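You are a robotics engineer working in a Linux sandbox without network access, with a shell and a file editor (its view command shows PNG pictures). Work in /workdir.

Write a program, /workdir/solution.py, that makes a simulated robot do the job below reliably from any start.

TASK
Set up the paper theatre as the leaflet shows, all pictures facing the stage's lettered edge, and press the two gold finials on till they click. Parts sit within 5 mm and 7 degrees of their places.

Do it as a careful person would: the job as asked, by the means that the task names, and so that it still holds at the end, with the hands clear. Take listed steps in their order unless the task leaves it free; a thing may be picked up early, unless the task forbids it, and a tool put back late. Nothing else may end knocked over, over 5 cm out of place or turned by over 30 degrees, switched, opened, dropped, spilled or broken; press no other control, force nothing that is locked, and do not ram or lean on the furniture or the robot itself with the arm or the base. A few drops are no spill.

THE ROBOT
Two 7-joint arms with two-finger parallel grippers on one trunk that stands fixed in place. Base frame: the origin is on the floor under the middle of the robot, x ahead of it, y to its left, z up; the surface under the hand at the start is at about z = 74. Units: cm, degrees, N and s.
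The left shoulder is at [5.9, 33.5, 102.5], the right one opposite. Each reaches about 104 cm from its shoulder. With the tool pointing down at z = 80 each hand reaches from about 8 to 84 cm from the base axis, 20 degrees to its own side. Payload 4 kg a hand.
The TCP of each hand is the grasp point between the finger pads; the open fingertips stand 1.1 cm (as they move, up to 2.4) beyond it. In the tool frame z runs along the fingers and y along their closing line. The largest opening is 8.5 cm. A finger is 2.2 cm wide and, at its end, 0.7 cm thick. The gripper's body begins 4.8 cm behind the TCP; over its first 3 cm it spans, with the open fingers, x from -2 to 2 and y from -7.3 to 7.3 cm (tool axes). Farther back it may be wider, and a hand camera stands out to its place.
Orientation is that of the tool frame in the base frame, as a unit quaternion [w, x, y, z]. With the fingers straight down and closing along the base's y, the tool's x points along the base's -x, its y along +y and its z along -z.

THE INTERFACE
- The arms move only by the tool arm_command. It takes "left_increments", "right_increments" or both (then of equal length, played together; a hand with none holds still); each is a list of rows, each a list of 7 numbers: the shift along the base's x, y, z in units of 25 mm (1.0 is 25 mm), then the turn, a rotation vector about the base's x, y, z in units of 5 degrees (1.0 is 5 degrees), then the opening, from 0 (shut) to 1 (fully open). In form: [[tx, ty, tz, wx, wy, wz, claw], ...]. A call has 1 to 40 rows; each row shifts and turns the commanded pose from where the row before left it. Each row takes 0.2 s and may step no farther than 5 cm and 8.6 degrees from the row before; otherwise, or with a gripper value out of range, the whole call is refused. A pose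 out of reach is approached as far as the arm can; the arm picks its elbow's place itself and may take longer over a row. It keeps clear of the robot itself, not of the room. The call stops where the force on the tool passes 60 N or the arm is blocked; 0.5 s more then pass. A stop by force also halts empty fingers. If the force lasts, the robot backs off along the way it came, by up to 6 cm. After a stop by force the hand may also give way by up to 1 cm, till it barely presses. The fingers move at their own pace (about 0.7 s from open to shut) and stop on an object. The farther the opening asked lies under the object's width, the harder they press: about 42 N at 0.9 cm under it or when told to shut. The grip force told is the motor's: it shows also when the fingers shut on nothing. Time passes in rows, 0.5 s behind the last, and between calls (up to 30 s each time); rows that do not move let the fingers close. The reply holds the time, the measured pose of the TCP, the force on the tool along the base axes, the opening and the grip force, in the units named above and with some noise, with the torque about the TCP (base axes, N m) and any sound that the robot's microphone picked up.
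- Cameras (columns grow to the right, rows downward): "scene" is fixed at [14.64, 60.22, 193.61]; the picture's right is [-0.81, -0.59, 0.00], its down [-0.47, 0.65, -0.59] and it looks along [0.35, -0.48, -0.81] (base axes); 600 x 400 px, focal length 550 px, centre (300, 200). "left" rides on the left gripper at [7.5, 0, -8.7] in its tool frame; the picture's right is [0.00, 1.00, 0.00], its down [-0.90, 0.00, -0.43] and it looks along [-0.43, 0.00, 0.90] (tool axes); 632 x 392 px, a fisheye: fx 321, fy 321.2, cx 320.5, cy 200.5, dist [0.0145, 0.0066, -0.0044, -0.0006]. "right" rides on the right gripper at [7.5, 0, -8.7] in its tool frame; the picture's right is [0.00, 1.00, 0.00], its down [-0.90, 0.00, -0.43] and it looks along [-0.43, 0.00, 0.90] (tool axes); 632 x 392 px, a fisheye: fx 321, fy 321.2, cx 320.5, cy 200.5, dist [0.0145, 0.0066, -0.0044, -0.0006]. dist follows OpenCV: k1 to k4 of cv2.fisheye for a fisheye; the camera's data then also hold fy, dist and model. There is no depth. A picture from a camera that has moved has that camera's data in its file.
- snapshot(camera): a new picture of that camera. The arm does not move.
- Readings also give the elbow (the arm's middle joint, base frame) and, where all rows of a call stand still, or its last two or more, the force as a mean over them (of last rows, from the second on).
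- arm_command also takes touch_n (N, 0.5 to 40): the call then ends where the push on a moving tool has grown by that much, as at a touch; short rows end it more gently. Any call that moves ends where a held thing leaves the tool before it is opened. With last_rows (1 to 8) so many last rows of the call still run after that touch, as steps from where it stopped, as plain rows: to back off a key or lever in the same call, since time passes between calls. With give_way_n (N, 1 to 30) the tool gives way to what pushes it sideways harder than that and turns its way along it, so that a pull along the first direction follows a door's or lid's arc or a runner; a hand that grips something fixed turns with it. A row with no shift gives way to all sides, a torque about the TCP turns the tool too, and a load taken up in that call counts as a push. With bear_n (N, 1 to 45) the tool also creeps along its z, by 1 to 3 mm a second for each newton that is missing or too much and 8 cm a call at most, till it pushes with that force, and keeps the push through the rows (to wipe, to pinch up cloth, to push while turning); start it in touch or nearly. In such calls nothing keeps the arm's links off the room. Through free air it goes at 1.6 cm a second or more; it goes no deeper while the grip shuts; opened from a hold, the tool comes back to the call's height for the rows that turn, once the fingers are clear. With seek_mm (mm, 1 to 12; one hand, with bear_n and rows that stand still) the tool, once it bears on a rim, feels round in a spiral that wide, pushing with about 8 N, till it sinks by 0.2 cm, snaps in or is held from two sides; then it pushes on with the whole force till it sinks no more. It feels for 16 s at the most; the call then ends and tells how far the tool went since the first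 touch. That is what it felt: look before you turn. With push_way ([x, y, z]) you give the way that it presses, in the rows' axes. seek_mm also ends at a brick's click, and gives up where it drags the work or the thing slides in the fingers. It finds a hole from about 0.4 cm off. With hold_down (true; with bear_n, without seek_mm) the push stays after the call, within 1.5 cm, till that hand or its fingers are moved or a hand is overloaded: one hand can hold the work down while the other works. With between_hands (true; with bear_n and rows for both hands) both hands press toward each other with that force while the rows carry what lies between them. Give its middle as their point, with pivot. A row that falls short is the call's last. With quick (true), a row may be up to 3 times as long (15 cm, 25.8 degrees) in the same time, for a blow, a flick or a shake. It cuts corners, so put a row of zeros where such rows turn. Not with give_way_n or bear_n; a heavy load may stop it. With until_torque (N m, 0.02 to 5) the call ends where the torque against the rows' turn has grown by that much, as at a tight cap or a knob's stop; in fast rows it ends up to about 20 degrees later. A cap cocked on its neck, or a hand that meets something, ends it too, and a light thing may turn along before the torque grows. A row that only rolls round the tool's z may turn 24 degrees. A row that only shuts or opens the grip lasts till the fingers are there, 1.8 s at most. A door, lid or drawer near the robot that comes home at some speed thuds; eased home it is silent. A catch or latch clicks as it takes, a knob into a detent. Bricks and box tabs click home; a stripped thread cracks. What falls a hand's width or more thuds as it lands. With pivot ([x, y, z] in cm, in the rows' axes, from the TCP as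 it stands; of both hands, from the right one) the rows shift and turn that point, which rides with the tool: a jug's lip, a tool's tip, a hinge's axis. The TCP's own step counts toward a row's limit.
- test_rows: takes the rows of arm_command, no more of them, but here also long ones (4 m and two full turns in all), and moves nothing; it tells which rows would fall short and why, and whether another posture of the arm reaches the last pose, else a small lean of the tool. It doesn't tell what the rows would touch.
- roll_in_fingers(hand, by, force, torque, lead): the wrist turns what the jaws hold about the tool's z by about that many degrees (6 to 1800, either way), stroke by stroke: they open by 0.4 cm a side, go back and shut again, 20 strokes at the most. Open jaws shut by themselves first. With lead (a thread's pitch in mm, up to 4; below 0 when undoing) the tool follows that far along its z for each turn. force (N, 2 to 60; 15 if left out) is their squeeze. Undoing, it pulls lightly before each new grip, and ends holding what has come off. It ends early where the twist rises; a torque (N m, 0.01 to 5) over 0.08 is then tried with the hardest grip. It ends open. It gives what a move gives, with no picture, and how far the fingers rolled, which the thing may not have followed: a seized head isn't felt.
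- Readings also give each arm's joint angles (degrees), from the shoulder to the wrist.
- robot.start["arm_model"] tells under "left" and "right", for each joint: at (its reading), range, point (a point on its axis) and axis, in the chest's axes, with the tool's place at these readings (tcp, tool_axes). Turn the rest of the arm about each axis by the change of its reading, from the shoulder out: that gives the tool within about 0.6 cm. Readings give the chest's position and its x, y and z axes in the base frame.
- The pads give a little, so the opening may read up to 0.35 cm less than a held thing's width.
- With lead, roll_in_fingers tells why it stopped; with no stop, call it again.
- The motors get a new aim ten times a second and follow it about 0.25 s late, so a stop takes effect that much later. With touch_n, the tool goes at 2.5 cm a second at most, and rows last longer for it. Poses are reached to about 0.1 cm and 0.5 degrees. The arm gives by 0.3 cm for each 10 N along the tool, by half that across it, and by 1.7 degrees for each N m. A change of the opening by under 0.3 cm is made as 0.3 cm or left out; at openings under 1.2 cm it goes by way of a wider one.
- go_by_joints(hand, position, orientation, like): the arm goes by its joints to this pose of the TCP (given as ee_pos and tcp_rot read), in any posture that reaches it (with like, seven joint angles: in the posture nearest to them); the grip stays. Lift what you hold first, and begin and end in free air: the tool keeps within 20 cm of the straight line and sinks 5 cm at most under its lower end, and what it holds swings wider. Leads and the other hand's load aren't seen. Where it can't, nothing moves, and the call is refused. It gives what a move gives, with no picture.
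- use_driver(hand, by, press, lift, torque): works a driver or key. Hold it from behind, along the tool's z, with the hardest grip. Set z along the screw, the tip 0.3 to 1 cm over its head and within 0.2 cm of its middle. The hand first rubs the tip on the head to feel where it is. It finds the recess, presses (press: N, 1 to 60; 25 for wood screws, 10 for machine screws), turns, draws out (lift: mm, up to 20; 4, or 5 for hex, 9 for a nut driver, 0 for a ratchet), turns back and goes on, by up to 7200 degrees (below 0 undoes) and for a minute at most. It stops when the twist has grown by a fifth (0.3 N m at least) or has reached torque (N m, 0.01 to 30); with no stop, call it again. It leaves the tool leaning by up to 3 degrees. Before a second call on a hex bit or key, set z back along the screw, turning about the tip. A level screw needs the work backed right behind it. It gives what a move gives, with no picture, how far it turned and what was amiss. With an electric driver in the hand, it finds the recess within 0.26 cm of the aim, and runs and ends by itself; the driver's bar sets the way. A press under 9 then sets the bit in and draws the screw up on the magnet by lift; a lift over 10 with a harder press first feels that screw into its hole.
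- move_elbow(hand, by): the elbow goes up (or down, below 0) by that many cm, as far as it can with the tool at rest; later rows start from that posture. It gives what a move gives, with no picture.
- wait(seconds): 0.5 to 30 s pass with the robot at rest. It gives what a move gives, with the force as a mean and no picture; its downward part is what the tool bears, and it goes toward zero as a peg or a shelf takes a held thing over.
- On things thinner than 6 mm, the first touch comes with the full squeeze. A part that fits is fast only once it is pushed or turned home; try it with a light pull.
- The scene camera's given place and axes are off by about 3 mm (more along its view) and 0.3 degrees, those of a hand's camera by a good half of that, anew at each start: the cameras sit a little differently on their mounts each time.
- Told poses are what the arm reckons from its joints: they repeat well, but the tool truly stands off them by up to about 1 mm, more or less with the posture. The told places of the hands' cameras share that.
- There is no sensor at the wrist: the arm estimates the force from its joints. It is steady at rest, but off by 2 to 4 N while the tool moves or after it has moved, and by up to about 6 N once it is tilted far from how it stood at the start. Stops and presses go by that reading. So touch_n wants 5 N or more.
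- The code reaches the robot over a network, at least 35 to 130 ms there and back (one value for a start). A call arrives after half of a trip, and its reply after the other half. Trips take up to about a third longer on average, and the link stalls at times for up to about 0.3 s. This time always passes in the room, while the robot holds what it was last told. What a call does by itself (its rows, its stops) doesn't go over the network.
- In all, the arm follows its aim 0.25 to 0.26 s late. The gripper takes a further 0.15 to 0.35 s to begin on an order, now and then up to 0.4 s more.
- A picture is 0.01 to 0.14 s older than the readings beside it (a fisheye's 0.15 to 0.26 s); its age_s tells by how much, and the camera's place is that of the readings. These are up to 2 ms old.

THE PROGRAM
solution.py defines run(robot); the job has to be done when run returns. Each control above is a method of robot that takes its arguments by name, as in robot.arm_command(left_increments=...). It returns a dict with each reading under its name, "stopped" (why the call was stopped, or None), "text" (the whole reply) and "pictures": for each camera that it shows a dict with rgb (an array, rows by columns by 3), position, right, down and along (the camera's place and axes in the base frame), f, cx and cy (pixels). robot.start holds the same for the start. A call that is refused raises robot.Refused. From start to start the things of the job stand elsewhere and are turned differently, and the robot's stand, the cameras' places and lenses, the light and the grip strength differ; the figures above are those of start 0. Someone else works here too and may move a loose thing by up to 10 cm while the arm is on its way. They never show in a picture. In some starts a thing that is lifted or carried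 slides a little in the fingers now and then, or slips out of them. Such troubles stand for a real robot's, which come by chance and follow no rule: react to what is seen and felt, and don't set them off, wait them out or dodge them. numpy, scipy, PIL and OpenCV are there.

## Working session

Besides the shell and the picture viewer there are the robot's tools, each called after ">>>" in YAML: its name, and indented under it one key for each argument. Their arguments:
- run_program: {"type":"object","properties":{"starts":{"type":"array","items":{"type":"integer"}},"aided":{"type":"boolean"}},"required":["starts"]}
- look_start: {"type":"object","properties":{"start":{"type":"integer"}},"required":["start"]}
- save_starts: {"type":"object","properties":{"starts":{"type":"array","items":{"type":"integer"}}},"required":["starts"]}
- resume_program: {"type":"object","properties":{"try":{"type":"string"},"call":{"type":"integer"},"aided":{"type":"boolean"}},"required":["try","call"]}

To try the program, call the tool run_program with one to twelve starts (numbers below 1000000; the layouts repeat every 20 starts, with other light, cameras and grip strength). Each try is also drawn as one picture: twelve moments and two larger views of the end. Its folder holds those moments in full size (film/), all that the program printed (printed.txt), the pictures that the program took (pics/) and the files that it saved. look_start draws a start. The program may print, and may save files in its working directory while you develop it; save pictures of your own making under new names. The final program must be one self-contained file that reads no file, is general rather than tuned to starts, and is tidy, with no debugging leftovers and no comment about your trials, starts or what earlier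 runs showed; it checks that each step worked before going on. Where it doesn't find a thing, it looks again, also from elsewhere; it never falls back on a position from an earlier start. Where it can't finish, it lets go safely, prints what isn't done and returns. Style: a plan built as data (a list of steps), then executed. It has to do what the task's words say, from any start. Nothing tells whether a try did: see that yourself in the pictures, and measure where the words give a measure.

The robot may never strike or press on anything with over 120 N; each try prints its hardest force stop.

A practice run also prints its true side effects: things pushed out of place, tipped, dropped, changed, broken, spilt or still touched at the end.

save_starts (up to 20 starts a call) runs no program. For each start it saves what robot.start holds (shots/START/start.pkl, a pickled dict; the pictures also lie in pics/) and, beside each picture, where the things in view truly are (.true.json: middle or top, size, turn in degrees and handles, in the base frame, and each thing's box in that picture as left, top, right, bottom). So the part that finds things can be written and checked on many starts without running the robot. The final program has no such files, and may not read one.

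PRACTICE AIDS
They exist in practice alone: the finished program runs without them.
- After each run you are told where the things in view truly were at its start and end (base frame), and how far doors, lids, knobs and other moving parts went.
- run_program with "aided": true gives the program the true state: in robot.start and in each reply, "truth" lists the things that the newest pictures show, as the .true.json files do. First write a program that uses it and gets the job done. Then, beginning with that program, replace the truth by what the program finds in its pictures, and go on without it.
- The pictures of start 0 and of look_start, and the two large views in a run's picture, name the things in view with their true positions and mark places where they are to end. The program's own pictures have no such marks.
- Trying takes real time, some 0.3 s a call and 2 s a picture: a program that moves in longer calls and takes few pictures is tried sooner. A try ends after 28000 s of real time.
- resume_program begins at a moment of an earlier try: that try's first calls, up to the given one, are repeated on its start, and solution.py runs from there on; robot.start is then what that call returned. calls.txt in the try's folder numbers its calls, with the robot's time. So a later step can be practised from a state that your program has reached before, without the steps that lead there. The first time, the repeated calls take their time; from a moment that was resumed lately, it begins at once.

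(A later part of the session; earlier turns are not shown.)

```bash
cd /workdir && cat src/c_vision.py src/d_parts.py
```

```text
# ---------------------------------------------------------------- pictures and edge fitting

def tones(rgb):
    """Brightness, red against green and yellow against blue, on a log scale: a shadow changes only the first."""
    red, green, blue = np.moveaxis(np.log(np.asarray(rgb, np.float32) + 14), -1, 0)
    return np.stack([(red + green + blue) / 3, 2.2 * (red - green), 1.8 * ((red + green) / 2 - blue)], -1)


def sample(image, pixels):
    pixels = np.asarray(pixels, np.float32)
    flat = pixels.reshape(-1, 2)
    padded = np.zeros((-(-len(flat) // 1024) * 1024, 2), np.float32)
    padded[:len(flat)] = flat
    values = cv2.remap(image, padded.reshape(-1, 1024, 2), None, cv2.INTER_LINEAR, borderMode=cv2.BORDER_REPLICATE)
    return values.reshape(len(padded), -1)[:len(flat)].reshape(*pixels.shape[:-1], -1)


class View:
    """One picture, with its camera's place and what is known to stand in the way."""

    def __init__(self, picture, mount, screens):
        self.lens, self.mount, self.screens = picture, mount, screens
        self.told = shift(*picture["position"])
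        axes = np.array([picture["right"], picture["down"], picture["along"]]).T
        self.told[:3, :3] = Rotation.from_matrix(axes).as_matrix()
        self.rgb = cv2.GaussianBlur(picture["rgb"].astype(np.float32), (0, 0), 0.7)
        self.tones = tones(self.rgb).astype(np.float32)

    @property
    def pose(self):
        return self.told @ nudge(self.mount)

    @property
    def eye(self):
        return self.pose[:3, 3]

    def _bend(self, angle):
        k, square = self.lens["dist"], angle * angle
        return angle * (1 + square * (k[0] + square * (k[1] + square * (k[2] + square * k[3]))))

    def project(self, points, pose=None):
        local = apply(inverse(self.pose if pose is None else pose), points)
        radius = norm(local[..., :2]) + 1e-9
        angle = np.minimum(np.arctan2(radius, local[..., 2]), 1.5)
        spread = self._bend(angle) if "dist" in self.lens else np.tan(angle)
        focal = self.lens["f"], self.lens.get("fy", self.lens["f"])
        return local[..., :2] * (spread / radius)[..., None] * focal + (self.lens["cx"], self.lens["cy"])

    def rays(self, pixels):
        focal = self.lens["f"], self.lens.get("fy", self.lens["f"])
        flat = (np.asarray(pixels, float) - (self.lens["cx"], self.lens["cy"])) / focal
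        spread = norm(flat)
        angle = np.arctan(spread)
        if "dist" in self.lens:
            for _ in range(6):
                angle = angle + spread - self._bend(angle)
        local = np.concatenate([unit(flat) * np.sin(angle)[..., None], np.cos(angle)[..., None]], -1)
        return local @ self.pose[:3, :3].T

    def on_level(self, pixels, height):
        rays = self.rays(pixels)
        return self.eye + rays * ((height - self.eye[2]) / np.minimum(rays[..., 2], -1e-3))[..., None]

    def frames(self, pixels, margin=5):
        size = np.array(self.rgb.shape[1::-1])
        inside = ((pixels > margin) & (pixels < size - 1 - margin)).all(-1)
        return inside & (norm(pixels - (self.lens["cx"], self.lens["cy"])) < 345)

    def sees(self, points, screens=None):
        hidden = (self.screens if screens is None else self.screens + screens).hide(self.eye, points)
        return self.frames(self.project(points)) & ~hidden


class Edges(namedtuple("Edges", "points along outward step trust")):
    """Samples of a thing's edges in its own frame.

    step is the change of tones from inside to outside (zeros where only a change of any kind is expected);
    trust tells how far the change of brightness counts.
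    """

    @classmethod
    def of(cls, points, along, outward, step=(0, 0, 0), trust=1.0):
        points = np.asarray(points, float).reshape(-1, 3)
        fill = np.ones((len(points), 1))
        return cls(points, fill * along, fill * outward, fill * step, fill[:, 0] * trust)

    @classmethod
    def line(cls, start, end, outward, step, trust=1.0, spacing=0.5):
        start, end = np.array(start, float), np.array(end, float)
        count = max(1, int(round(norm(end - start) / spacing)))
        share = (np.arange(count)[:, None] + 0.5) / count
        return cls.of(start + share * (end - start), unit(end - start), outward, step, trust)

    @classmethod
    def ring(cls, middle, radius, step, trust=1.0, count=16):
        angle = np.arange(count) * 2 * np.pi / count
        outward = np.stack([np.cos(angle), np.sin(angle), 0 * angle], 1)
        return cls.of(middle + radius * outward, np.cross(UP, outward), outward, step, trust)

    @classmethod
    def joined(cls, sets):
        return cls(*(np.concatenate(column) for column in zip(*sets)))

    def only(self, chosen):
        return Edges(*(column[chosen] for column in self))

    def moved(self, pose):
        rotation = pose[:3, :3].T
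        return Edges(apply(pose, self.points), self.along @ rotation, self.outward @ rotation, self.step, self.trust)


def in_picture(view, edges):
    """Where edges (in the base frame) lie in the picture, with the outward normal there."""
    pixels = view.project(edges.points)
    along = unit(view.project(edges.points + 0.02 * edges.along) - pixels)
    normals = along[:, ::-1] * (1, -1)
    outward = view.project(edges.points + 0.02 * edges.outward) - pixels
    return pixels, normals * np.where((normals * outward).sum(1) < 0, -1, 1)[:, None]


def agreement(change, step, trust):
    """From -1 to 1: how well seen changes of tones agree with the expected steps."""
    weight = np.stack([trust, np.ones_like(trust), np.ones_like(trust)], -1)
    change, step = change * weight, unit(step * weight)
    size = norm(change)
    return np.where(norm(step) > 0.5, (change * step).sum(-1), 0.8 * size) / np.sqrt(size ** 2 + 0.1 ** 2)


Marks = namedtuple("Marks", "view points pixels normals weights expected")


def mark_edges(view, edges, pose, span, screens=None):
    """Searches the picture across each edge sample, span cm to either side."""
    world = edges.moved(pose)
    seen = view.sees(world.points, screens)
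    edges, world = edges.only(seen), world.only(seen)
    if not seen.any():
        return Marks(view, np.zeros((0, 3)), np.zeros((0, 2)), np.zeros((0, 2)), np.zeros(0), 0)
    pixels, normals = in_picture(view, world)
    reach = np.clip(span * view.lens["f"] / norm(world.points - view.eye), 1.6, 24)
    offsets = np.arange(-np.ceil(reach.max()) - 2, np.ceil(reach.max()) + 2.1, 0.5)
    lines = pixels[:, None] + offsets[None, :, None] * normals[:, None]
    sideways = (normals[:, ::-1] * (1, -1))[:, None]
    rgb = sum(sample(view.rgb, lines + side * sideways) for side in (-1.2, 0, 1.2)) / 3
    tone = tones(rgb)
    change, offsets = tone[:, 4:] - tone[:, :-4], offsets[2:-2]
    fits = agreement(change, edges.step[:, None], edges.trust[:, None])
    merit = fits * np.abs(fits) * norm(change) ** 0.5 * np.exp(-0.5 * (offsets / reach[:, None]) ** 2)
    best = np.clip(np.where(np.abs(offsets) <= reach[:, None], merit, -9).argmax(1), 2, len(offsets) - 3)
    rows = np.arange(len(best))
    slope = rgb[:, 3:-1] - rgb[:, 1:-3]
    slope = (slope * unit(rgb[rows, best + 4] - rgb[rows, best])[:, None]).sum(-1)
    for _ in range(2):
        climb = np.stack([slope[rows, best + i] for i in (-1, 0, 1)]).argmax(0) - 1
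        best = np.clip(best + climb, 1, len(offsets) - 2)
    before, peak, after = (slope[rows, best + i] for i in (-1, 0, 1))
    bend = np.minimum(before - 2 * peak + after, -1e-6)
    found = offsets[best] + 0.5 * np.clip(0.5 * (before - after) / bend, -0.6, 0.6)
    weights = fits[rows, best]
    good = (weights > 0.35) & (peak >= before) & (peak >= after) & (np.abs(found) <= reach + 0.5)
    return Marks(view, edges.points[good], (pixels + found[:, None] * normals)[good], normals[good],
                 weights[good], len(rows))


def misses(marks, pose, camera=None):
    """How many pixels each marked edge lies off the thing at this pose."""
    return ((marks.view.project(apply(pose, marks.points), camera) - marks.pixels) * marks.normals).sum(1)


def softened(residuals, scale):
    """Residuals shrunk so that least squares on them all but ignores the outliers."""
    return residuals * scale / np.sqrt(scale ** 2 + residuals ** 2)


Fit = namedtuple("Fit", "pose share count spread")


def fit_pose(edges_of, pose, views, leeway, spans=(0.5, 0.25, 0.1), screens=None):
    """Refines a pose till the thing's edges lie on those in the pictures.

    edges_of gives the edges seen from an eye in the thing's frame. leeway is how far the pose may be off
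    in each of its six freedoms (0: not at all). The fit tells the share and count of the edge samples
    that were met, and how uncertain each freedom stays.
    """
    leeway = np.array(leeway, float)
    free = leeway > 0
    values, spread, first = np.zeros(free.sum()), leeway.copy(), pose

    def pose_at(values):
        six = np.zeros(6)
        six[free] = values * leeway[free]
        return first @ nudge(six)

    for span in spans:
        marks = [mark_edges(view, edges_of(apply(inverse(pose), view.eye)), pose, span, screens) for view in views]
        if sum(len(mark.points) for mark in marks) < 4:
            return Fit(pose, 0.0, 0, leeway)
        scales = [max(0.7, 0.4 * span * mark.view.lens["f"] / norm(mark.view.eye - pose[:3, 3])) for mark in marks]

        def residuals(values):
            trial = pose_at(values)
            return np.concatenate([softened(misses(mark, trial), scale) * mark.weights
                                   for mark, scale in zip(marks, scales)] + [values])

        result = least_squares(residuals, values, method="lm", max_nfev=25 * (1 + len(values)), xtol=1e-4, ftol=1e-5)
        values, pose = result.x, pose_at(result.x)
        spread[free] = np.sqrt(np.diag(np.linalg.inv(result.jac.T @ result.jac + np.eye(len(values))))) * leeway[free]
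    count = sum(int((np.abs(misses(mark, pose)) < 1.1).sum()) for mark in marks)
    return Fit(pose, count / max(1, sum(mark.expected for mark in marks)), count, spread)


def match_poses(edges_of, poses, views, blur=0.0, screens=None, most=120):
    """A score for each of many like poses: how well the edges agree with the pictures, blurred by so many cm."""
    poses = np.asarray(poses)
    middle = poses[len(poses) // 2]
    total, count = np.zeros(len(poses)), np.zeros(len(poses))
    for view in views:
        edges = edges_of(apply(inverse(middle), view.eye))
        edges = edges.only(view.sees(apply(middle, edges.points), screens))
        if not len(edges.points):
            continue
        edges = edges.only(slice(None, None, -(-len(edges.points) // most)))
        width = max(1.2, blur * view.lens["f"] / norm(middle[:3, 3] - view.eye))
        image = cv2.GaussianBlur(view.tones, (0, 0), 0.6 * width) if width > 1.2 else view.tones
        points = edges.points @ poses[:, :3, :3].transpose(0, 2, 1) + poses[:, None, :3, 3]
        pixels = view.project(points)
        normals = width * in_picture(view, edges.moved(middle))[1]
        change = sample(image, pixels + normals) - sample(image, pixels - normals)
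        total += (agreement(change, edges.step, edges.trust) * view.frames(pixels)).sum(1)
        count += len(edges.points)
    return total / np.maximum(count, 1)


def sweep_level(views, edges, height, area, yaws, keep=6):
    """The likeliest poses of a level outline at this height, anywhere in the area (x0, x1, y0, y1)."""
    cell, rim = 0.5, 21.0
    xs, ys = np.arange(area[0] - rim, area[1] + rim, cell), np.arange(area[2] - rim, area[3] + rim, cell)
    ground = np.stack([*np.meshgrid(xs, ys), np.full((len(ys), len(xs)), height)], -1)
    weight = np.array([edges.trust[0], 1, 1], np.float32)
    step = unit(edges.step[0] * weight)
    field, cover = np.zeros((len(ys), len(xs), 2), np.float32), np.zeros((len(ys), len(xs), 1), np.float32)
    for view in views:
        seen = view.sees(ground.reshape(-1, 3)).reshape(ground.shape[:2]).astype(np.uint8)
        seen = cv2.erode(seen, np.ones((3, 3), np.uint8))[..., None]
        flat = cv2.GaussianBlur(sample(cv2.GaussianBlur(view.tones, (0, 0), 1.5), view.project(ground)), (0, 0), 0.8)
        slopes = np.stack(np.gradient(flat * weight, axis=(1, 0)), 2) * 2
        field += seen * (slopes @ step) / np.sqrt((slopes ** 2).sum((2, 3)) + 0.06 ** 2)[..., None]
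        cover += seen
    field /= np.maximum(cover, 1)
    size, found = int(2 * rim / cell) + 1, []
    for yaw in yaws:
        turned = edges.moved(turn(2, yaw))
        stamp = np.zeros((size, size, 2), np.float32)
        cells = np.round(turned.points[:, :2] / cell).astype(int) + size // 2
        stamp[cells[:, 1], cells[:, 0]] = turned.outward[:, :2]
        scores = cv2.matchTemplate(field, stamp, cv2.TM_CCORR)
        for _ in range(3):
            _, score, _, (i, j) = cv2.minMaxLoc(scores)
            found.append((score, area[0] + i * cell, area[2] + j * cell, yaw))
            cv2.circle(scores, (i, j), 8, -1e9, -1)
    best = []
    for _, x, y, yaw in sorted(found, reverse=True):
        if all(np.hypot(x - other[0], y - other[1]) > 3 or abs(wrap(2 * (yaw - other[2]))) > 24 for other in best):
            best.append((x, y, yaw))
    return [placed(x, y, height, yaw) for x, y, yaw in best[:keep]]


# ---------------------------------------------------------------- the kit

TABLE_Z = 74.0
TAB = 1.2                       # how deep a tab or a post's foot sits in a board
STAGE_SIZE, BOARD_SIZE = (29.0, 20.5, 3.0), (26.0, 30.0, 1.6)
POST_RADIUS, PEG_RADIUS, POST_SHOULDER, POST_HEIGHT, POST_DEPTH = 0.7, 0.4, 16.8, 19.0, 2.0
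POST_X, POST_Y = 12.5, -7.85    # the post holes in the stage, along its lettered edge
BAR = (13.8, 1.0, 1.2)          # half length, half width and thickness of the arch's bar
BALL_RADIUS, COLLAR_RADIUS, BALL_HEIGHT = 1.1, 0.8, 1.5

CREAM, WHITE, GRASS, LEAF = (205, 195, 170), (200, 198, 188), (95, 135, 55), (65, 120, 60)
RED, BROWN, YELLOW, PINK = (175, 58, 46), (115, 75, 45), (205, 170, 35), (200, 85, 140)
PURPLE, FIR, SKY, SAND = (100, 50, 125), (45, 100, 80), (110, 145, 170), (205, 178, 125)
BRIGHTER, DARKER = (1, 0, 0), (-1, 0, 0)


def oval(x, z, across, up, angle=0.0, arc=360):
    steps = np.radians(np.linspace(0, arc, 33))[:32 if arc == 360 else 33]
    flat = np.stack([across * np.cos(steps), up * np.sin(steps)], 1)
    return flat @ turn(2, angle)[:2, :2].T + (x, z)


def dome(x, z, across, up):
    return oval(x, z, across, up, arc=180)


def panel(x0, x1, z0, z1):
    return np.array([(x0, z0), (x1, z0), (x1, z1), (x0, z1)], float)


def gable(half, z0, z1):
    return np.array([(-half, z0), (half, z0), (0, z1)], float)


def petals(colour, z, count, radius, length, width):
    angles = 90 + np.arange(count) * 360 / count
    return [(colour, oval(radius * np.cos(np.radians(a)), z + radius * np.sin(np.radians(a)), length, width, a))
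            for a in angles]


TUFT = [(GRASS, dome(0, 1.3, 2.2, 0.9))]
STALK = TUFT + [(LEAF, panel(-0.27, 0.27, 2.2, 5.0))] + [(LEAF, oval(1.12 * s, 3.2, 1.27, 0.5, 33 * s)) for s in (-1, 1)]

# What each cut-out shows, back to front, and the point (x, z) of it that fingers take.
PICTURES = {
    "backdrop": [(SKY, np.concatenate([[(-10.85, 1.3), (10.85, 1.3)], dome(0, 13.1, 10.85, 3.1)])),
                 ((110, 140, 65), dome(-4.3, 1.3, 6.3, 4.0)), (GRASS, dome(4.8, 1.3, 5.8, 3.0)),
                 (YELLOW, oval(0, 13.1, 1.5, 1.5)), (WHITE, oval(-6.2, 13.35, 2.4, 0.8)),
                 (WHITE, oval(-6.6, 13.95, 1.2, 0.8)), (WHITE, oval(6.0, 13.5, 2.4, 0.8)),
                 (WHITE, oval(5.6, 14.1, 1.2, 0.8))],
    "apple tree": TUFT + [(BROWN, panel(-0.6, 0.6, 2.2, 6.0)), ((95, 150, 70), oval(0, 8.95, 2.9, 3.45))]
                  + [(RED, oval(x, z, 0.42, 0.42)) for x, z in ((0, 8.7), (-1.4, 7.9), (1, 7.1), (1.6, 9.5), (-0.8, 10.5))],
    "cottage": [((190, 115, 50), panel(-2.6, 2.6, 1.3, 6.6)), ((130, 65, 45), gable(2.95, 6.55, 9.95)),
                ((55, 90, 125), panel(-0.65, 0.65, 1.3, 3.95)), ((200, 190, 130), panel(-1.9, -0.7, 4.55, 6.0)),
                ((200, 190, 130), panel(0.7, 1.9, 4.55, 6.0)), ((200, 190, 130), oval(0, 7.8, 0.5, 0.5))],
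    "fir tree": TUFT + [(BROWN, panel(-0.52, 0.52, 2.15, 2.8)), (FIR, gable(2.85, 2.75, 7.6)),
                        (FIR, gable(2.35, 5.35, 10.1)), (FIR, gable(1.7, 7.95, 12.5))],
    "pink flower": STALK + petals(PINK, 6.35, 5, 1.35, 1.08, 0.85) + [(YELLOW, oval(0, 6.35, 0.55, 0.55))],
    "tulip": STALK + [(PURPLE, oval(0.72 * s, 6.4, 1.1, 1.85, -10 * s)) for s in (-1, 1)]
             + [(PURPLE, oval(0, 6.55, 1.0, 2.0))],
    "sunflower": STALK + petals(YELLOW, 6.35, 10, 1.5, 0.93, 0.52) + [(BROWN, oval(0, 6.35, 0.92, 0.92))],
    "snail": [(SAND, dome(0, 1.3, 2.7, 1.0)), ((150, 100, 55), oval(-0.4, 3.45, 1.8, 1.85)),
              (SAND, oval(2.1, 2.7, 0.62, 1.25, -12))],
    "toadstool": [(GRASS, dome(0, 1.3, 2.15, 0.62)), (CREAM, panel(-0.72, 0.72, 1.9, 2.9)), (RED, dome(0, 2.88, 2.62, 2.5))]
                 + [(WHITE, oval(x, z, 0.3, 0.3)) for x, z in ((-1.4, 3.7), (1.4, 3.7), (0, 4.5), (-0.1, 3.4))],
    "arch": [(RED, dome(0, 1.25, 9.9, 3.35)), ((215, 195, 145), oval(0, 2.8, 4.4, 1.05))],
}
HANDLES = {"backdrop": (0, 13.6), "apple tree": (0, 9.6), "cottage": (0, 7.0), "fir tree": (0, 9.3),
           "pink flower": (0, 6.4), "tulip": (0, 6.5), "sunflower": (0, 6.4), "snail": (-0.3, 3.4),
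           "toadstool": (0, 3.3), "arch": (0, 2.7)}

# Where the kit's two boards carry their parts: (x, y, z, yaw) on each board's top.
BOARDS = {
    "scenery board": {"backdrop": (0, 11, -TAB), "cottage": (6.5, 3, -TAB), "fir tree": (-4.5, 3, -TAB),
                      "sunflower": (-3, -4, -TAB), "tulip": (7.5, -4, -TAB), "toadstool": (4, -11, -TAB)},
    "arch board": {"apple tree": (-8.5, 9, -TAB), "pink flower": (-8.5, 0.5, -TAB), "snail": (-8.5, -8, -TAB),
                   "first post": (0.5, 3.5, -TAB), "second post": (0.5, 10.5, -TAB), "arch": (8.3, 0, 1.2, -90)},
}
RAILS = Boxes.spanning((5.8, 10.8, -8.5, -7.5, 0, 1.2), (5.8, 10.8, 7.5, 8.5, 0, 1.2))

# The stage's slots, (x, y) on its top with the lettered edge toward -y, as the leaflet fills them.
SLOTS = {"backdrop": (0, 8.15), "apple tree": (-7.2, 4.35), "cottage": (0, 4.35), "fir tree": (7.2, 4.35),
         "pink flower": (-6.8, -0.05), "tulip": (0, -0.05), "sunflower": (6.8, -0.05),
         "snail": (-4.2, -4.65), "toadstool": (4.2, -4.65)}


def tab_half(name):
    return 8.0 if name == "backdrop" else 1.5


def slab_edges(size, to_table, eye):
    """The rim of a slab's top: against its own darker side where that shows, else against the table."""
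    sides = []
    for outward in np.array([(1, 0, 0), (0, 1, 0), (-1, 0, 0), (0, -1, 0)], float):
        middle, along = outward * size / 2, np.cross(UP, outward) * size / 2
        shown = (eye - middle) @ outward / norm(eye - middle) * size[2] > 0.12
        sides.append(Edges.line(middle - along, middle + along, outward,
                                DARKER if shown else to_table, 1.0 if shown else 0.25, spacing=0.7))
    return Edges.joined(sides)


def slot_edges(x, y, half):
    return Edges.joined([Edges.line((x - half + 0.2, y + 0.19 * s, -0.08), (x + half - 0.2, y + 0.19 * s, -0.08),
                                    (0, s, 0), BRIGHTER, spacing=0.7 if half > 2 else 0.35) for s in (-1, 1)]
                        + [Edges.of([(x + half * s, y, -0.08)] * 2, (0, 1, 0), (s, 0, 0), BRIGHTER) for s in (-1, 1)])


STAGE_HOLLOWS = Edges.joined([slot_edges(x, y, tab_half(name) + 0.05) for name, (x, y) in SLOTS.items()]
                             + [Edges.ring((s * POST_X, POST_Y, -0.08), 0.75, BRIGHTER) for s in (-1, 1)])
WOOD_TO_TABLE, GREY_TO_TABLE = (-0.3, -0.7, -0.6), (-0.6, -0.8, 0.0)


def cylinder_edges(radius, z0, z1, eye, step, trust=1.0):
    """The two sides of an upright cylinder as the eye sees them."""
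    toward = unit(eye * (1, 1, 0))
    back = min(0.9, radius / max(norm(eye[:2]), 1e-3))
    sides = [back * toward + s * np.sqrt(1 - back ** 2) * np.cross(UP, toward) for s in (-1, 1)]
    return Edges.joined([Edges.line(radius * side + z0 * UP, radius * side + z1 * UP, side, step, trust, 0.3)
                         for side in sides])


def ball_edges(middle, radius, eye, step, trust=1.0, count=28):
    """The outline of a ball as the eye sees it."""
    toward = unit(eye - middle)
    back = radius / norm(eye - middle)
    first = unit(np.cross(toward, (0.6, 0.8, 0.01)))
    angle = np.arange(count)[:, None] * 2 * np.pi / count
    around = np.cos(angle) * first + np.sin(angle) * np.cross(toward, first)
    outward = back * toward + np.sqrt(1 - back ** 2) * around
    return Edges.of(middle + radius * outward, np.cross(toward, around), around, step, trust)


class Thing:
    """Something on the table: its look (edges), its bulk (boxes, points) and where it was last seen (pose)."""

    def __init__(self, name, boxes, points=None):
        self.name, self.boxes, self.points = name, boxes, points
        self.base, self.local = None, None

    @property
    def pose(self):
        return self.local if self.base is None or self.local is None else self.base.pose @ self.local

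    def put(self, pose, base=None):
        """Notes where it is; with a base it rides along when that is seen to have moved."""
        self.base, self.local = base, pose if base is None or pose is None else inverse(base.pose) @ pose


class Slab(Thing):
    """The stage or a board; its frame lies in the middle of its top."""

    def __init__(self, name, size, to_table, hollows=None, extras=Boxes()):
        x, y, z = size
        super().__init__(name, Boxes.spanning((-x / 2, x / 2, -y / 2, y / 2, -z, 0)) + extras)
        self.size, self.to_table, self.hollows = np.array(size), to_table, hollows
        self.top = TABLE_Z + z

    def edges(self, eye):
        rim = slab_edges(self.size, self.to_table, eye)
        return rim if self.hollows is None else Edges.joined([rim, self.hollows])


class CutOut(Thing):
    """A flat picture with a tab; its frame lies in the middle of the tab's lower edge."""

    thickness, scale = 0.3, 50

    def __init__(self, name):
        self.layers, self.handle = PICTURES[name], np.array(HANDLES[name], float)
        if name in SLOTS:
            self.layers = [(CREAM, panel(-tab_half(name) + 0.1, tab_half(name) - 0.1, 0.1, 1.3))] + self.layers
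        self.paint = np.full((18 * self.scale, 24 * self.scale), -1, np.int32)
        for index, (_, shape) in enumerate(self.layers):
            cv2.fillPoly(self.paint, [self._cells(shape)], index)
        filled = cv2.dilate((self.paint >= 0).astype(np.uint8), np.ones((9, 9), np.uint8))
        rim = np.concatenate(cv2.findContours(filled, cv2.RETR_EXTERNAL, cv2.CHAIN_APPROX_NONE)[0])[::20, 0]
        inner = np.argwhere(filled[::self.scale, ::self.scale])[:, ::-1] * self.scale
        flat = np.concatenate([rim, inner]) / self.scale - (12, 1)
        low, high = flat.min(0), flat.max(0)
        super().__init__(name, Boxes.spanning((low[0], high[0], -0.15, 0.15, low[1], high[1])), np.insert(flat, 1, 0, 1))
        self.face = Edges.joined([self._layer_edges(index) for index in range(len(self.layers))])

    def _cells(self, flat):
        return np.round((np.asarray(flat) + (12, 1)) * self.scale).astype(np.int32)

    def layer_at(self, flat):
        cells = np.clip(self._cells(flat), 0, np.array(self.paint.shape[::-1]) - 1)
        return self.paint[cells[..., 1], cells[..., 0]]

    def _layer_edges(self, index):
        """The edges of one coloured shape where it lies on top and stands out against what is beside it."""
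        shape = self.layers[index][1]
        closed = np.concatenate([shape, shape[:1]])
        run = np.concatenate([[0], np.cumsum(norm(np.diff(closed, axis=0)))])
        spots = np.arange(0.13, run[-1], 0.6 if run[-1] > 20 else 0.28)
        flat = np.stack([np.interp(spots, run, closed[:, i]) for i in (0, 1)], 1)
        along = unit(np.diff(closed, axis=0))[np.searchsorted(run, spots) - 1]
        outward = along[:, ::-1] * (1, -1)
        colours = tones([colour for colour, _ in self.layers] + [CREAM])
        step = colours[self.layer_at(flat + 0.1 * outward)] - colours[index]
        keep = (self.layer_at(flat - 0.06 * outward) == index) & (norm(step) > 0.35)
        return Edges.of(np.insert(flat, 1, -0.15, 1), np.insert(along, 1, 0, 1), np.insert(outward, 1, 0, 1),
                        step, 0.8).only(keep)

    def edges(self, eye):
        """The picture's edges, if the eye is far enough in front of it."""
        return self.face.only(unit(eye - self.face.points)[:, 1] < -0.22)


class Arch(CutOut):
    """A bar with two holes under a flat crest; its frame lies in the middle of the bar's underside."""

    def __init__(self):
        super().__init__("arch")
        x, y, z = BAR
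        bar = Boxes.spanning((-x, x, -y, y, 0, z))
        self.boxes, self.points = self.boxes + bar, np.concatenate([self.points, bar.outline(0.7)])

    def edges(self, eye):
        x, y, z = BAR
        sets = [super().edges(eye)] + [Edges.ring((s * POST_X, 0, z), 0.46, (1, 0.3, 0), count=12) for s in (-1, 1)]
        for outward in np.array([(1, 0, 0), (0, 1, 0), (-1, 0, 0), (0, -1, 0)], float):
            middle, along = outward * BAR, np.cross(UP, outward) * BAR
            facing = (eye - middle) @ outward > 0
            level = (0 if facing == (eye[2] > z / 2) else z) * UP
            side = Edges.line(middle - along + level, middle + along + level,
                              outward * 0.05 + (level - z / 2 * UP) if abs(unit(eye - middle)[2]) < 0.5 else outward,
                              (0.2, -1, -0.4), 0.4, 0.6 if outward[1] else 0.25)
            behind_crest = not facing and outward[1] and abs(eye[1]) > 0.2 * eye[2]
            sets.append(side.only(np.abs(side.points[:, 0]) > (10.5 if behind_crest else -1)))
        return Edges.joined(sets)


class Post(Thing):
    """A red rod with a thin peg on top; its frame lies in the middle of its foot."""

    thickness = 2 * POST_RADIUS

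    def __init__(self, name):
        rings = [Edges.ring(z * UP, POST_RADIUS if z < POST_SHOULDER else PEG_RADIUS, BRIGHTER, count=6).points
                 for z in np.linspace(0, POST_HEIGHT, 22)]
        super().__init__(name, Boxes.spanning((-0.7, 0.7, -0.7, 0.7, 0, POST_SHOULDER),
                                              (-0.4, 0.4, -0.4, 0.4, POST_SHOULDER, POST_HEIGHT)), np.concatenate(rings))

    def edges(self, eye):
        return cylinder_edges(POST_RADIUS, POST_DEPTH + 0.3, POST_SHOULDER - 0.2, eye, (0.3, -1, -0.3), 0.5)


class Finial(Thing):
    """A gold ball on a collar; its frame lies in the ball's middle, with the socket toward -z."""

    thickness = 2 * BALL_RADIUS

    def __init__(self, name):
        rings = [Edges.ring(z * UP, np.sqrt(BALL_RADIUS ** 2 - z ** 2), BRIGHTER, count=10).points
                 for z in (-0.55, 0, 0.55, 0.9, 1.09)]
        rings.append(Edges.ring(-BALL_HEIGHT * UP, COLLAR_RADIUS, BRIGHTER, count=10).points)
        super().__init__(name, Boxes.spanning((-0.8, 0.8, -0.8, 0.8, -BALL_HEIGHT, 0.8)), np.concatenate(rings))

    def edges(self, eye):
        step = (0, -0.35, -1)
        ball = ball_edges(np.zeros(3), BALL_RADIUS, eye, step, 0.0)
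        rim = Edges.ring(-BALL_HEIGHT * UP, COLLAR_RADIUS, step, 0.0, 24)
        facing = ((eye - rim.points) * rim.outward).sum(1) > 0
        rim = rim.only(facing != (eye[2] < -BALL_HEIGHT))
        rim = rim._replace(outward=rim.outward + (rim.points - [0, 0, -1.1]) * UP * 2)
        sides = Edges.joined([cylinder_edges(COLLAR_RADIUS, -BALL_HEIGHT + z, -BALL_HEIGHT + z + 0.1, eye, step, 0.0)
                              for z in (0.05, 0.2, 0.35, 0.5)])
        collar = Edges.joined([rim, sides])
        clear = norm(np.cross(unit(collar.points - eye), eye)) > BALL_RADIUS + 0.04
        rays = unit(ball.points - eye)
        covered = np.zeros(len(rays), bool)
        for z in (-BALL_HEIGHT, -1.2, -0.9):
            crossing = eye + rays * ((z - eye[2]) / np.where(np.abs(rays[:, 2]) < 1e-6, 1e-6, rays[:, 2]))[:, None]
            covered |= norm(crossing[:, :2]) < COLLAR_RADIUS + 0.05
        return Edges.joined([ball.only(~covered & (ball.points[:, 2] > -0.72)), collar.only(clear)])
```

```bash
cd /workdir && cat base.py tmp/t1.py tmp/t2.py cam.py truth.py mont.py
```

```text
import numpy as np, cv2, time, pickle
from scipy.spatial.transform import Rotation as Rot

DOWN = np.array([[-1., 0, 0], [0, 1, 0], [0, 0, -1]])
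def rz(a): return Rot.from_euler('z', a, degrees=True).as_matrix()
def ry(a): return Rot.from_euler('y', a, degrees=True).as_matrix()
def rx(a): return Rot.from_euler('x', a, degrees=True).as_matrix()
def q2m(q): return Rot.from_quat([q[1], q[2], q[3], q[0]]).as_matrix()
def m2q(R):
    q = Rot.from_matrix(R).as_quat(); return [q[3], q[0], q[1], q[2]]

class Bot:
    def __init__(s, robot):
        s.r = robot; s.last = robot.start
        s.p = {h: np.array(robot.start[h + '_ee_pos'], float) for h in ('left', 'right')}
        s.R = {h: q2m(robot.start[h + '_tcp_rot']) for h in ('left', 'right')}
        s.g = {h: min(1, robot.start[h + '_opening'] / 8.5) for h in ('left', 'right')}
        s.log = []
    def rows(s, h, p, R, g, step=4.0, turn=8.0):
        d = np.asarray(p, float) - s.p[h]
        w = np.degrees(Rot.from_matrix(R @ s.R[h].T).as_rotvec())
        n = max(1, int(np.ceil(max(np.linalg.norm(d) / step, np.linalg.norm(w) / turn))))
        return [[*(d / n / 2.5), *(w / n / 5), g] for _ in range(n)]
    def move(s, h, p=None, R=None, g=None, step=4.0, turn=8.0, still=0, **kw):
        p = s.p[h] if p is None else np.asarray(p, float)
        R = s.R[h] if R is None else R
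        g = s.g[h] if g is None else g
        rows = s.rows(h, p, R, g, step, turn) + [[0, 0, 0, 0, 0, 0, g]] * still
        rows = [[float(v) for v in r] for r in rows]
        for i in range(0, len(rows), 40):
            t = time.time()
            r = s.r.arm_command(**{h + '_increments': rows[i:i + 40]}, **kw)
            s.last = r
            if r['stopped']: break
        s.g[h] = g
        pm, Rm = np.array(r[h + '_ee_pos']), q2m(r[h + '_tcp_rot'])
        print(h, 'to', np.round(p, 2), 'err', np.round(pm - p, 2), np.round(np.degrees(Rot.from_matrix(Rm @ R.T).as_rotvec()), 1), 'F', r[h + '_wrist_force'], 'open', r[h + '_opening'], r[h + '_grasp_force'], 'J', r[h + '_joint angles'], 'stop', r['stopped'], 't', r['time'], round(time.time() - t, 1), [l for l in r['text'].split(chr(10)) if not l.startswith(('left', 'right', 'chest', 'time'))])
        s.log.append((h, p, R, {k: v for k, v in r.items() if k not in ('pictures', 'text')}))
        if r['stopped'] or kw or np.linalg.norm(pm - p) > 0.6: s.p[h], s.R[h] = pm, Rm
        else: s.p[h], s.R[h] = p, R
        return r
    def snap(s, cam, name):
        t = time.time()
        r = s.r.snapshot(camera=cam)
        pic = dict(r['pictures'][cam]); pic['reading'] = {k: v for k, v in s.last.items() if k not in ('pictures', 'text')}; pic['reply'] = {k: v for k, v in r.items() if k != 'pictures'}
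        pickle.dump(pic, open(name + '.pkl', 'wb'))
        print('snap', name, round(time.time() - t, 1))
        return pic

def T(yaw, tilt=0): return rz(yaw) @ ry(-tilt) @ DOWN
import pickle, time
exec(open('src/a_geometry.py').read()); exec(open('src/c_vision.py').read())
np.set_printoptions(precision=3,suppress=True,linewidth=200)
DARK=(1,0,0); WOOD_TABLE=(0,-.7,-.6)
SL=[(0,8.1,8.0),(-7.2,4.3,1.55),(0,4.3,1.55),(7.2,4.3,1.55),(-6.8,-.05,1.55),(0,-.05,1.55),(6.8,-.05,1.55),(-4.2,-4.6,1.55),(4.2,-4.6,1.55)]
def groups(eye):
    G=[]
    for (a,b,o) in [((-14.5,10.25),(14.5,10.25),(0,1,0)),((-14.5,-10.25),(14.5,-10.25),(0,-1,0)),((14.5,-10.25),(14.5,10.25),(1,0,0)),((-14.5,-10.25),(-14.5,10.25),(-1,0,0))]:
        facing=(eye-(*a,0))@o>0
        G.append(Edges.line((*a,0),(*b,0),o,(-1,0,0) if facing else WOOD_TABLE,1 if facing else .15))
    for x,y,h in SL:
        G.append(Edges.joined([Edges.line((x-h+.2,y+s*.19,-.08),(x+h-.2,y+s*.19,-.08),(0,s,0),DARK,spacing=.3) for s in (-1,1)]+[Edges.line((x+s*h,y-.1,-.08),(x+s*h,y+.1,-.08),(s,0,0),DARK,spacing=.07) for s in (-1,1)]))
    for s in (-1,1): G.append(Edges.ring((s*12.35,-7.7,-.08),.72,DARK))
    return G
def fingers(op):
    w=op/2; return Boxes.spanning((-1.2,1.2,w,w+1.5,-2.8,1.3),(-1.2,1.2,-w,-w-1.5,-2.8,1.3),(-2,2,-8,8,-12,-2.5))
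def tool(r,h):
    q=r[h+'_tcp_rot']; P=shift(*r[h+'_ee_pos']); P[:3,:3]=Rotation.from_quat([*q[1:],q[0]]).as_matrix(); return P
mount=np.zeros(6); V=[]
for n in ['roll0','roll90','roll180','roll270','low0','low1']:
    p=pickle.load(open(f'runs/004_start2/{n}.pkl','rb')); V.append(View(p,mount,fingers(8.5).moved(tool(p['reading'],'left'))))
P=placed(62.3,-3.3,77,13)
E_=lambda eye: Edges.joined(groups(eye))
t=time.time()
for v in V:
    f=fit_pose(E_,P,[v],(1,1,1,0,0,3)); print(f.pose[:3,3],round(yaw_of(f.pose),2),round(f.share,2),f.count,f.spread)
print(time.time()-t)
x=np.zeros(10+3*len(V)+2*15+2)
def unpack(x): return placed(62.3+x[0],-3.3+x[1],77+x[2],13+x[3]),x[4:10],x[10:10+3*len(V)].reshape(-1,3),x[10+3*len(V):-2].reshape(-1,2),x[-2:]
for span in (.4,.2,.1):
    P,m,off,go,gr=unpack(x); mount[:]=m
    M=[(i,j,mark_edges(v,g,shift(*-off[i])@P@shift(*go[j]),span)) for i,v in enumerate(V) for j,g in enumerate(groups(apply(inverse(P),v.eye)))]
    def res(x):
        P,m,off,go,gr=unpack(x); cams=[shift(*off[i])@v.told@nudge(m) for i,v in enumerate(V)]
        return np.concatenate([softened(misses(k,P@shift(*go[j]),cams[i]),1)*k.weights for i,j,k in M if len(k.points)]+[x[4:7]/.2,x[7:10]/.25,off.ravel()/.02,go[:4].ravel()/.01,go[4:].ravel()/.3,gr])
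    x=least_squares(res,x).x
P,m,off,go,gr=unpack(x); print(P[:3,3],yaw_of(P)); print('mount',m); print(off); 
print('sides',go[:4]); 
for s,g in zip(SL+[(-12.35,-7.7),(12.35,-7.7)],go[4:]): print(np.array(s[:2])+g)
mount[:]=m
for v in V:
    f=fit_pose(E_,P,[v],(1,1,0,0,0,3)); print(f.pose[:3,3],round(yaw_of(f.pose),2),round(f.share,2),f.count)
import pickle, time, sys
sys.path.insert(0,'.')
from truth import truth
for f in 'a_geometry b_hand c_vision d_parts'.split(): exec(open(f'src/{f}.py').read())
np.set_printoptions(precision=2,suppress=True,linewidth=200)
def tool(r,h):
    q=r[h+'_tcp_rot']; P=shift(*r[h+'_ee_pos']); P[:3,:3]=Rotation.from_quat([*q[1:],q[0]]).as_matrix(); return P
def draw(v,edges,im=None,k=2):
    if im is None: im=cv2.resize(np.ascontiguousarray(v.lens['rgb'][:,:,::-1]),None,fx=k,fy=k,interpolation=cv2.INTER_CUBIC)
    e=edges.only(v.sees(edges.points))
    for u in v.project(e.points): cv2.circle(im,(int((u[0]+.5)*k),int((u[1]+.5)*k)),1,(255,255,0),-1)
    return im
if __name__=='__main__':
  t=time.time(); cut={n:CutOut(n) for n in SLOTS}; arch=Arch(); print(time.time()-t,{n:(len(c.points),len(c.face.points)) for n,c in cut.items()})
  ims=[]
  for n,nm in [('toadstool',)*2,('tulip',)*2,('sunflower',)*2,('cottage',)*2,('fir','fir tree'),('snail',)*2,('pink','pink flower'),('apple','apple tree'),('sky','backdrop')]:
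    p=pickle.load(open(f'runs/004_start2/show_{n}.pkl','rb')); h='right' if n in('snail','pink','apple') else 'left'
    T=tool(p['reading'],h); v=View(p,np.zeros(6),Gripper.at(8.5).fingers.moved(tool(p['reading'],OTHER[h]))+Gripper.at(.3).boxes.moved(T))
    c=cut[nm]; H=c.points[:,2].max(); P=placed(*(T[:3,3]-[0,0,H+.2]),0 if h=='left' else 180)
    t=time.time()
    cand=np.array([P@shift(x,0,z)@turn(1,a) for a in (-8,0,8) for x in np.arange(-1.5,1.6,.25) for z in np.arange(-1.5,1.6,.25)])
    s=match_poses(c.edges,cand,[v],.15)
    f=fit_pose(c.edges,cand[s.argmax()],[v],(1,0,1,0,10,0),(.3,.15,.08)); D=inverse(P)@f.pose
    print(n,round(H,2),round(s.max(),2),D[:3,3],rotvec(D),round(f.share,2),f.count,f.spread,round(time.time()-t,2))
    im=draw(v,c.edges(apply(inverse(f.pose),v.eye)).moved(f.pose),k=3)
    ims.append(im[:700,780:1140] if n!='sky' else cv2.resize(im[:700,400:1600],None,fx=.6,fy=.6))
  cv2.imwrite('tmp/a.png',np.vstack([np.hstack(ims[:5]),np.hstack(ims[5:8]+[cv2.copyMakeBorder(ims[8],0,700-ims[8].shape[0],0,0,0)])]))
  stage=Slab('stage',STAGE_SIZE,WOOD_TO_TABLE,STAGE_HOLLOWS); board=Slab('b',BOARD_SIZE,GREY_TO_TABLE)
  for i in range(20):
    d=pickle.load(open(f'shots/{i}/start.pkl','rb')); T=truth(i); t=time.time()
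    V=[View(d['pictures'][h],np.zeros(6),Gripper.at(8.5).fingers.moved(tool(d,h))) for h in HANDS]
    out=[]
    for sl,tr in ((stage,[T['stage'][0]]),(board,[T['toadstool'][0],T['snail'][0]])):
        C=sweep_level(V,slab_edges(sl.size,sl.to_table,UP*50),sl.top,(40,85,-55,55),np.arange(0,180,3))
        for t_ in tr:
            o=np.array(t_['centre'][:2])-(turn(2,t_['yaw'])[:2,:2]@{'toadstool cut-out':(4,-11),'snail cut-out':(-8.5,-8)}.get(t_['name'],(0,0)))
            k=int(np.argmin([norm(c[:2,3]-o)+abs(wrap(2*(yaw_of(c)-t_['yaw'])))/20 for c in C])); 
            F=[fit_pose(sl.edges,C[k]@turn(2,a),V,(2,2,0,0,0,5),(.8,.4,.15)) for a in (0,180)]; f=max(F,key=lambda f:f.share)
            out.append(f"#{k} {f.pose[:2,3]-o} {wrap(yaw_of(f.pose)-t_['yaw']):.1f} sh {F[0].share:.2f}/{F[1].share:.2f}")
    print(i,' | '.join(out),round(time.time()-t,1))
import numpy as np, cv2, pickle
from scipy.spatial.transform import Rotation as Rot
def load(f): return pickle.load(open(f,'rb'))
def rz(a): return Rot.from_euler('z', a, degrees=True).as_matrix()
def q2m(q): return Rot.from_quat([q[1], q[2], q[3], q[0]]).as_matrix()
def proj(p,X,corr=None):
    R=np.array([p['right'],p['down'],p['along']]); d=(X-p['position'])@R.T
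    if corr is not None: d=(d-corr[:3])@Rot.from_rotvec(corr[3:]).as_matrix()
    if 'dist' not in p: return np.stack([p['f']*d[...,0]/d[...,2]+p['cx'],p['f']*d[...,1]/d[...,2]+p['cy']],-1)
    r=np.hypot(d[...,0],d[...,1])+1e-9; th=np.arctan2(r,d[...,2]); k=p['dist']; t2=th*th
    s=th*(1+t2*(k[0]+t2*(k[1]+t2*(k[2]+t2*k[3]))))/r
    return np.stack([p['f']*s*d[...,0]+p['cx'],p['fy']*s*d[...,1]+p['cy']],-1)
def rect(p,o,ex,ey,xr,yr,s,corr=None):
    u,v=np.meshgrid(np.arange(xr[0],xr[1],1/s),np.arange(yr[1],yr[0],-1/s))
    uv=proj(p,np.asarray(o)+u[...,None]*np.asarray(ex)+v[...,None]*np.asarray(ey),corr).astype(np.float32)
    return cv2.remap(np.ascontiguousarray(p['rgb'][:,:,::-1]),uv[...,0],uv[...,1],cv2.INTER_CUBIC)
def grid(im,xr,yr,s,step=1,col=(255,255,0)):
    im=im.copy(); o=im.copy()
    for x in np.arange(np.ceil(xr[0]/step)*step,xr[1],step):
        u=int(round((x-xr[0])*s)); cv2.line(o,(u,0),(u,im.shape[0]),col,1)
    for y in np.arange(np.ceil(yr[0]/step)*step,yr[1],step):
        v=int(round((yr[1]-y)*s)); cv2.line(o,(0,v),(im.shape[1],v),col,1)
    im=cv2.addWeighted(im,.7,o,.3,0)
    for x in np.arange(np.ceil(xr[0]/step)*step,xr[1],step): cv2.putText(im,'%g'%x,(int((x-xr[0])*s)-4,12),0,.38,col,1)
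    for y in np.arange(np.ceil(yr[0]/step)*step,yr[1],step): cv2.putText(im,'%g'%y,(0,int((yr[1]-y)*s)+4),0,.38,col,1)
    return im
def gamma(im,g=0.6): return (255*(im/255.)**g).astype(np.uint8)
import json, numpy as np
def truth(i):
    th={}
    for c in ['scene','left','right']:
        for t in json.load(open(f'/workdir/shots/{i%20}/pics/000_{c}.true.json'))['things']:
            n=t['name'].replace(' cut-out','').replace('theatre ','').replace('gold ','')
            if t['centre'] not in [u['centre'] for u in th.get(n,[])]: th.setdefault(n,[]).append(t)
    return th
import sys, cv2, pickle, numpy as np
def load(f):
    if f.endswith('.pkl'): return pickle.load(open(f,'rb'))['rgb'][:,:,::-1].copy()
    return cv2.imread(f)
def mont(files, out, cols=2, scale=1.5, flip=True):
    ims=[]
    for f in files:
        im=load(f) if isinstance(f,str) else f
        if flip: im=im[::-1,::-1]
        ims.append(cv2.resize(im,None,fx=scale,fy=scale,interpolation=cv2.INTER_CUBIC))
    H=max(i.shape[0] for i in ims); W=max(i.shape[1] for i in ims)
    ims=[cv2.copyMakeBorder(i,0,H-i.shape[0],0,W-i.shape[1],cv2.BORDER_CONSTANT) for i in ims]
    while len(ims)%cols: ims.append(np.zeros_like(ims[0]))
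    cv2.imwrite(out,np.vstack([np.hstack(ims[r:r+cols]) for r in range(0,len(ims),cols)]))
if __name__=='__main__':
    mont(sys.argv[4:],sys.argv[1],int(sys.argv[2]),float(sys.argv[3]))
```

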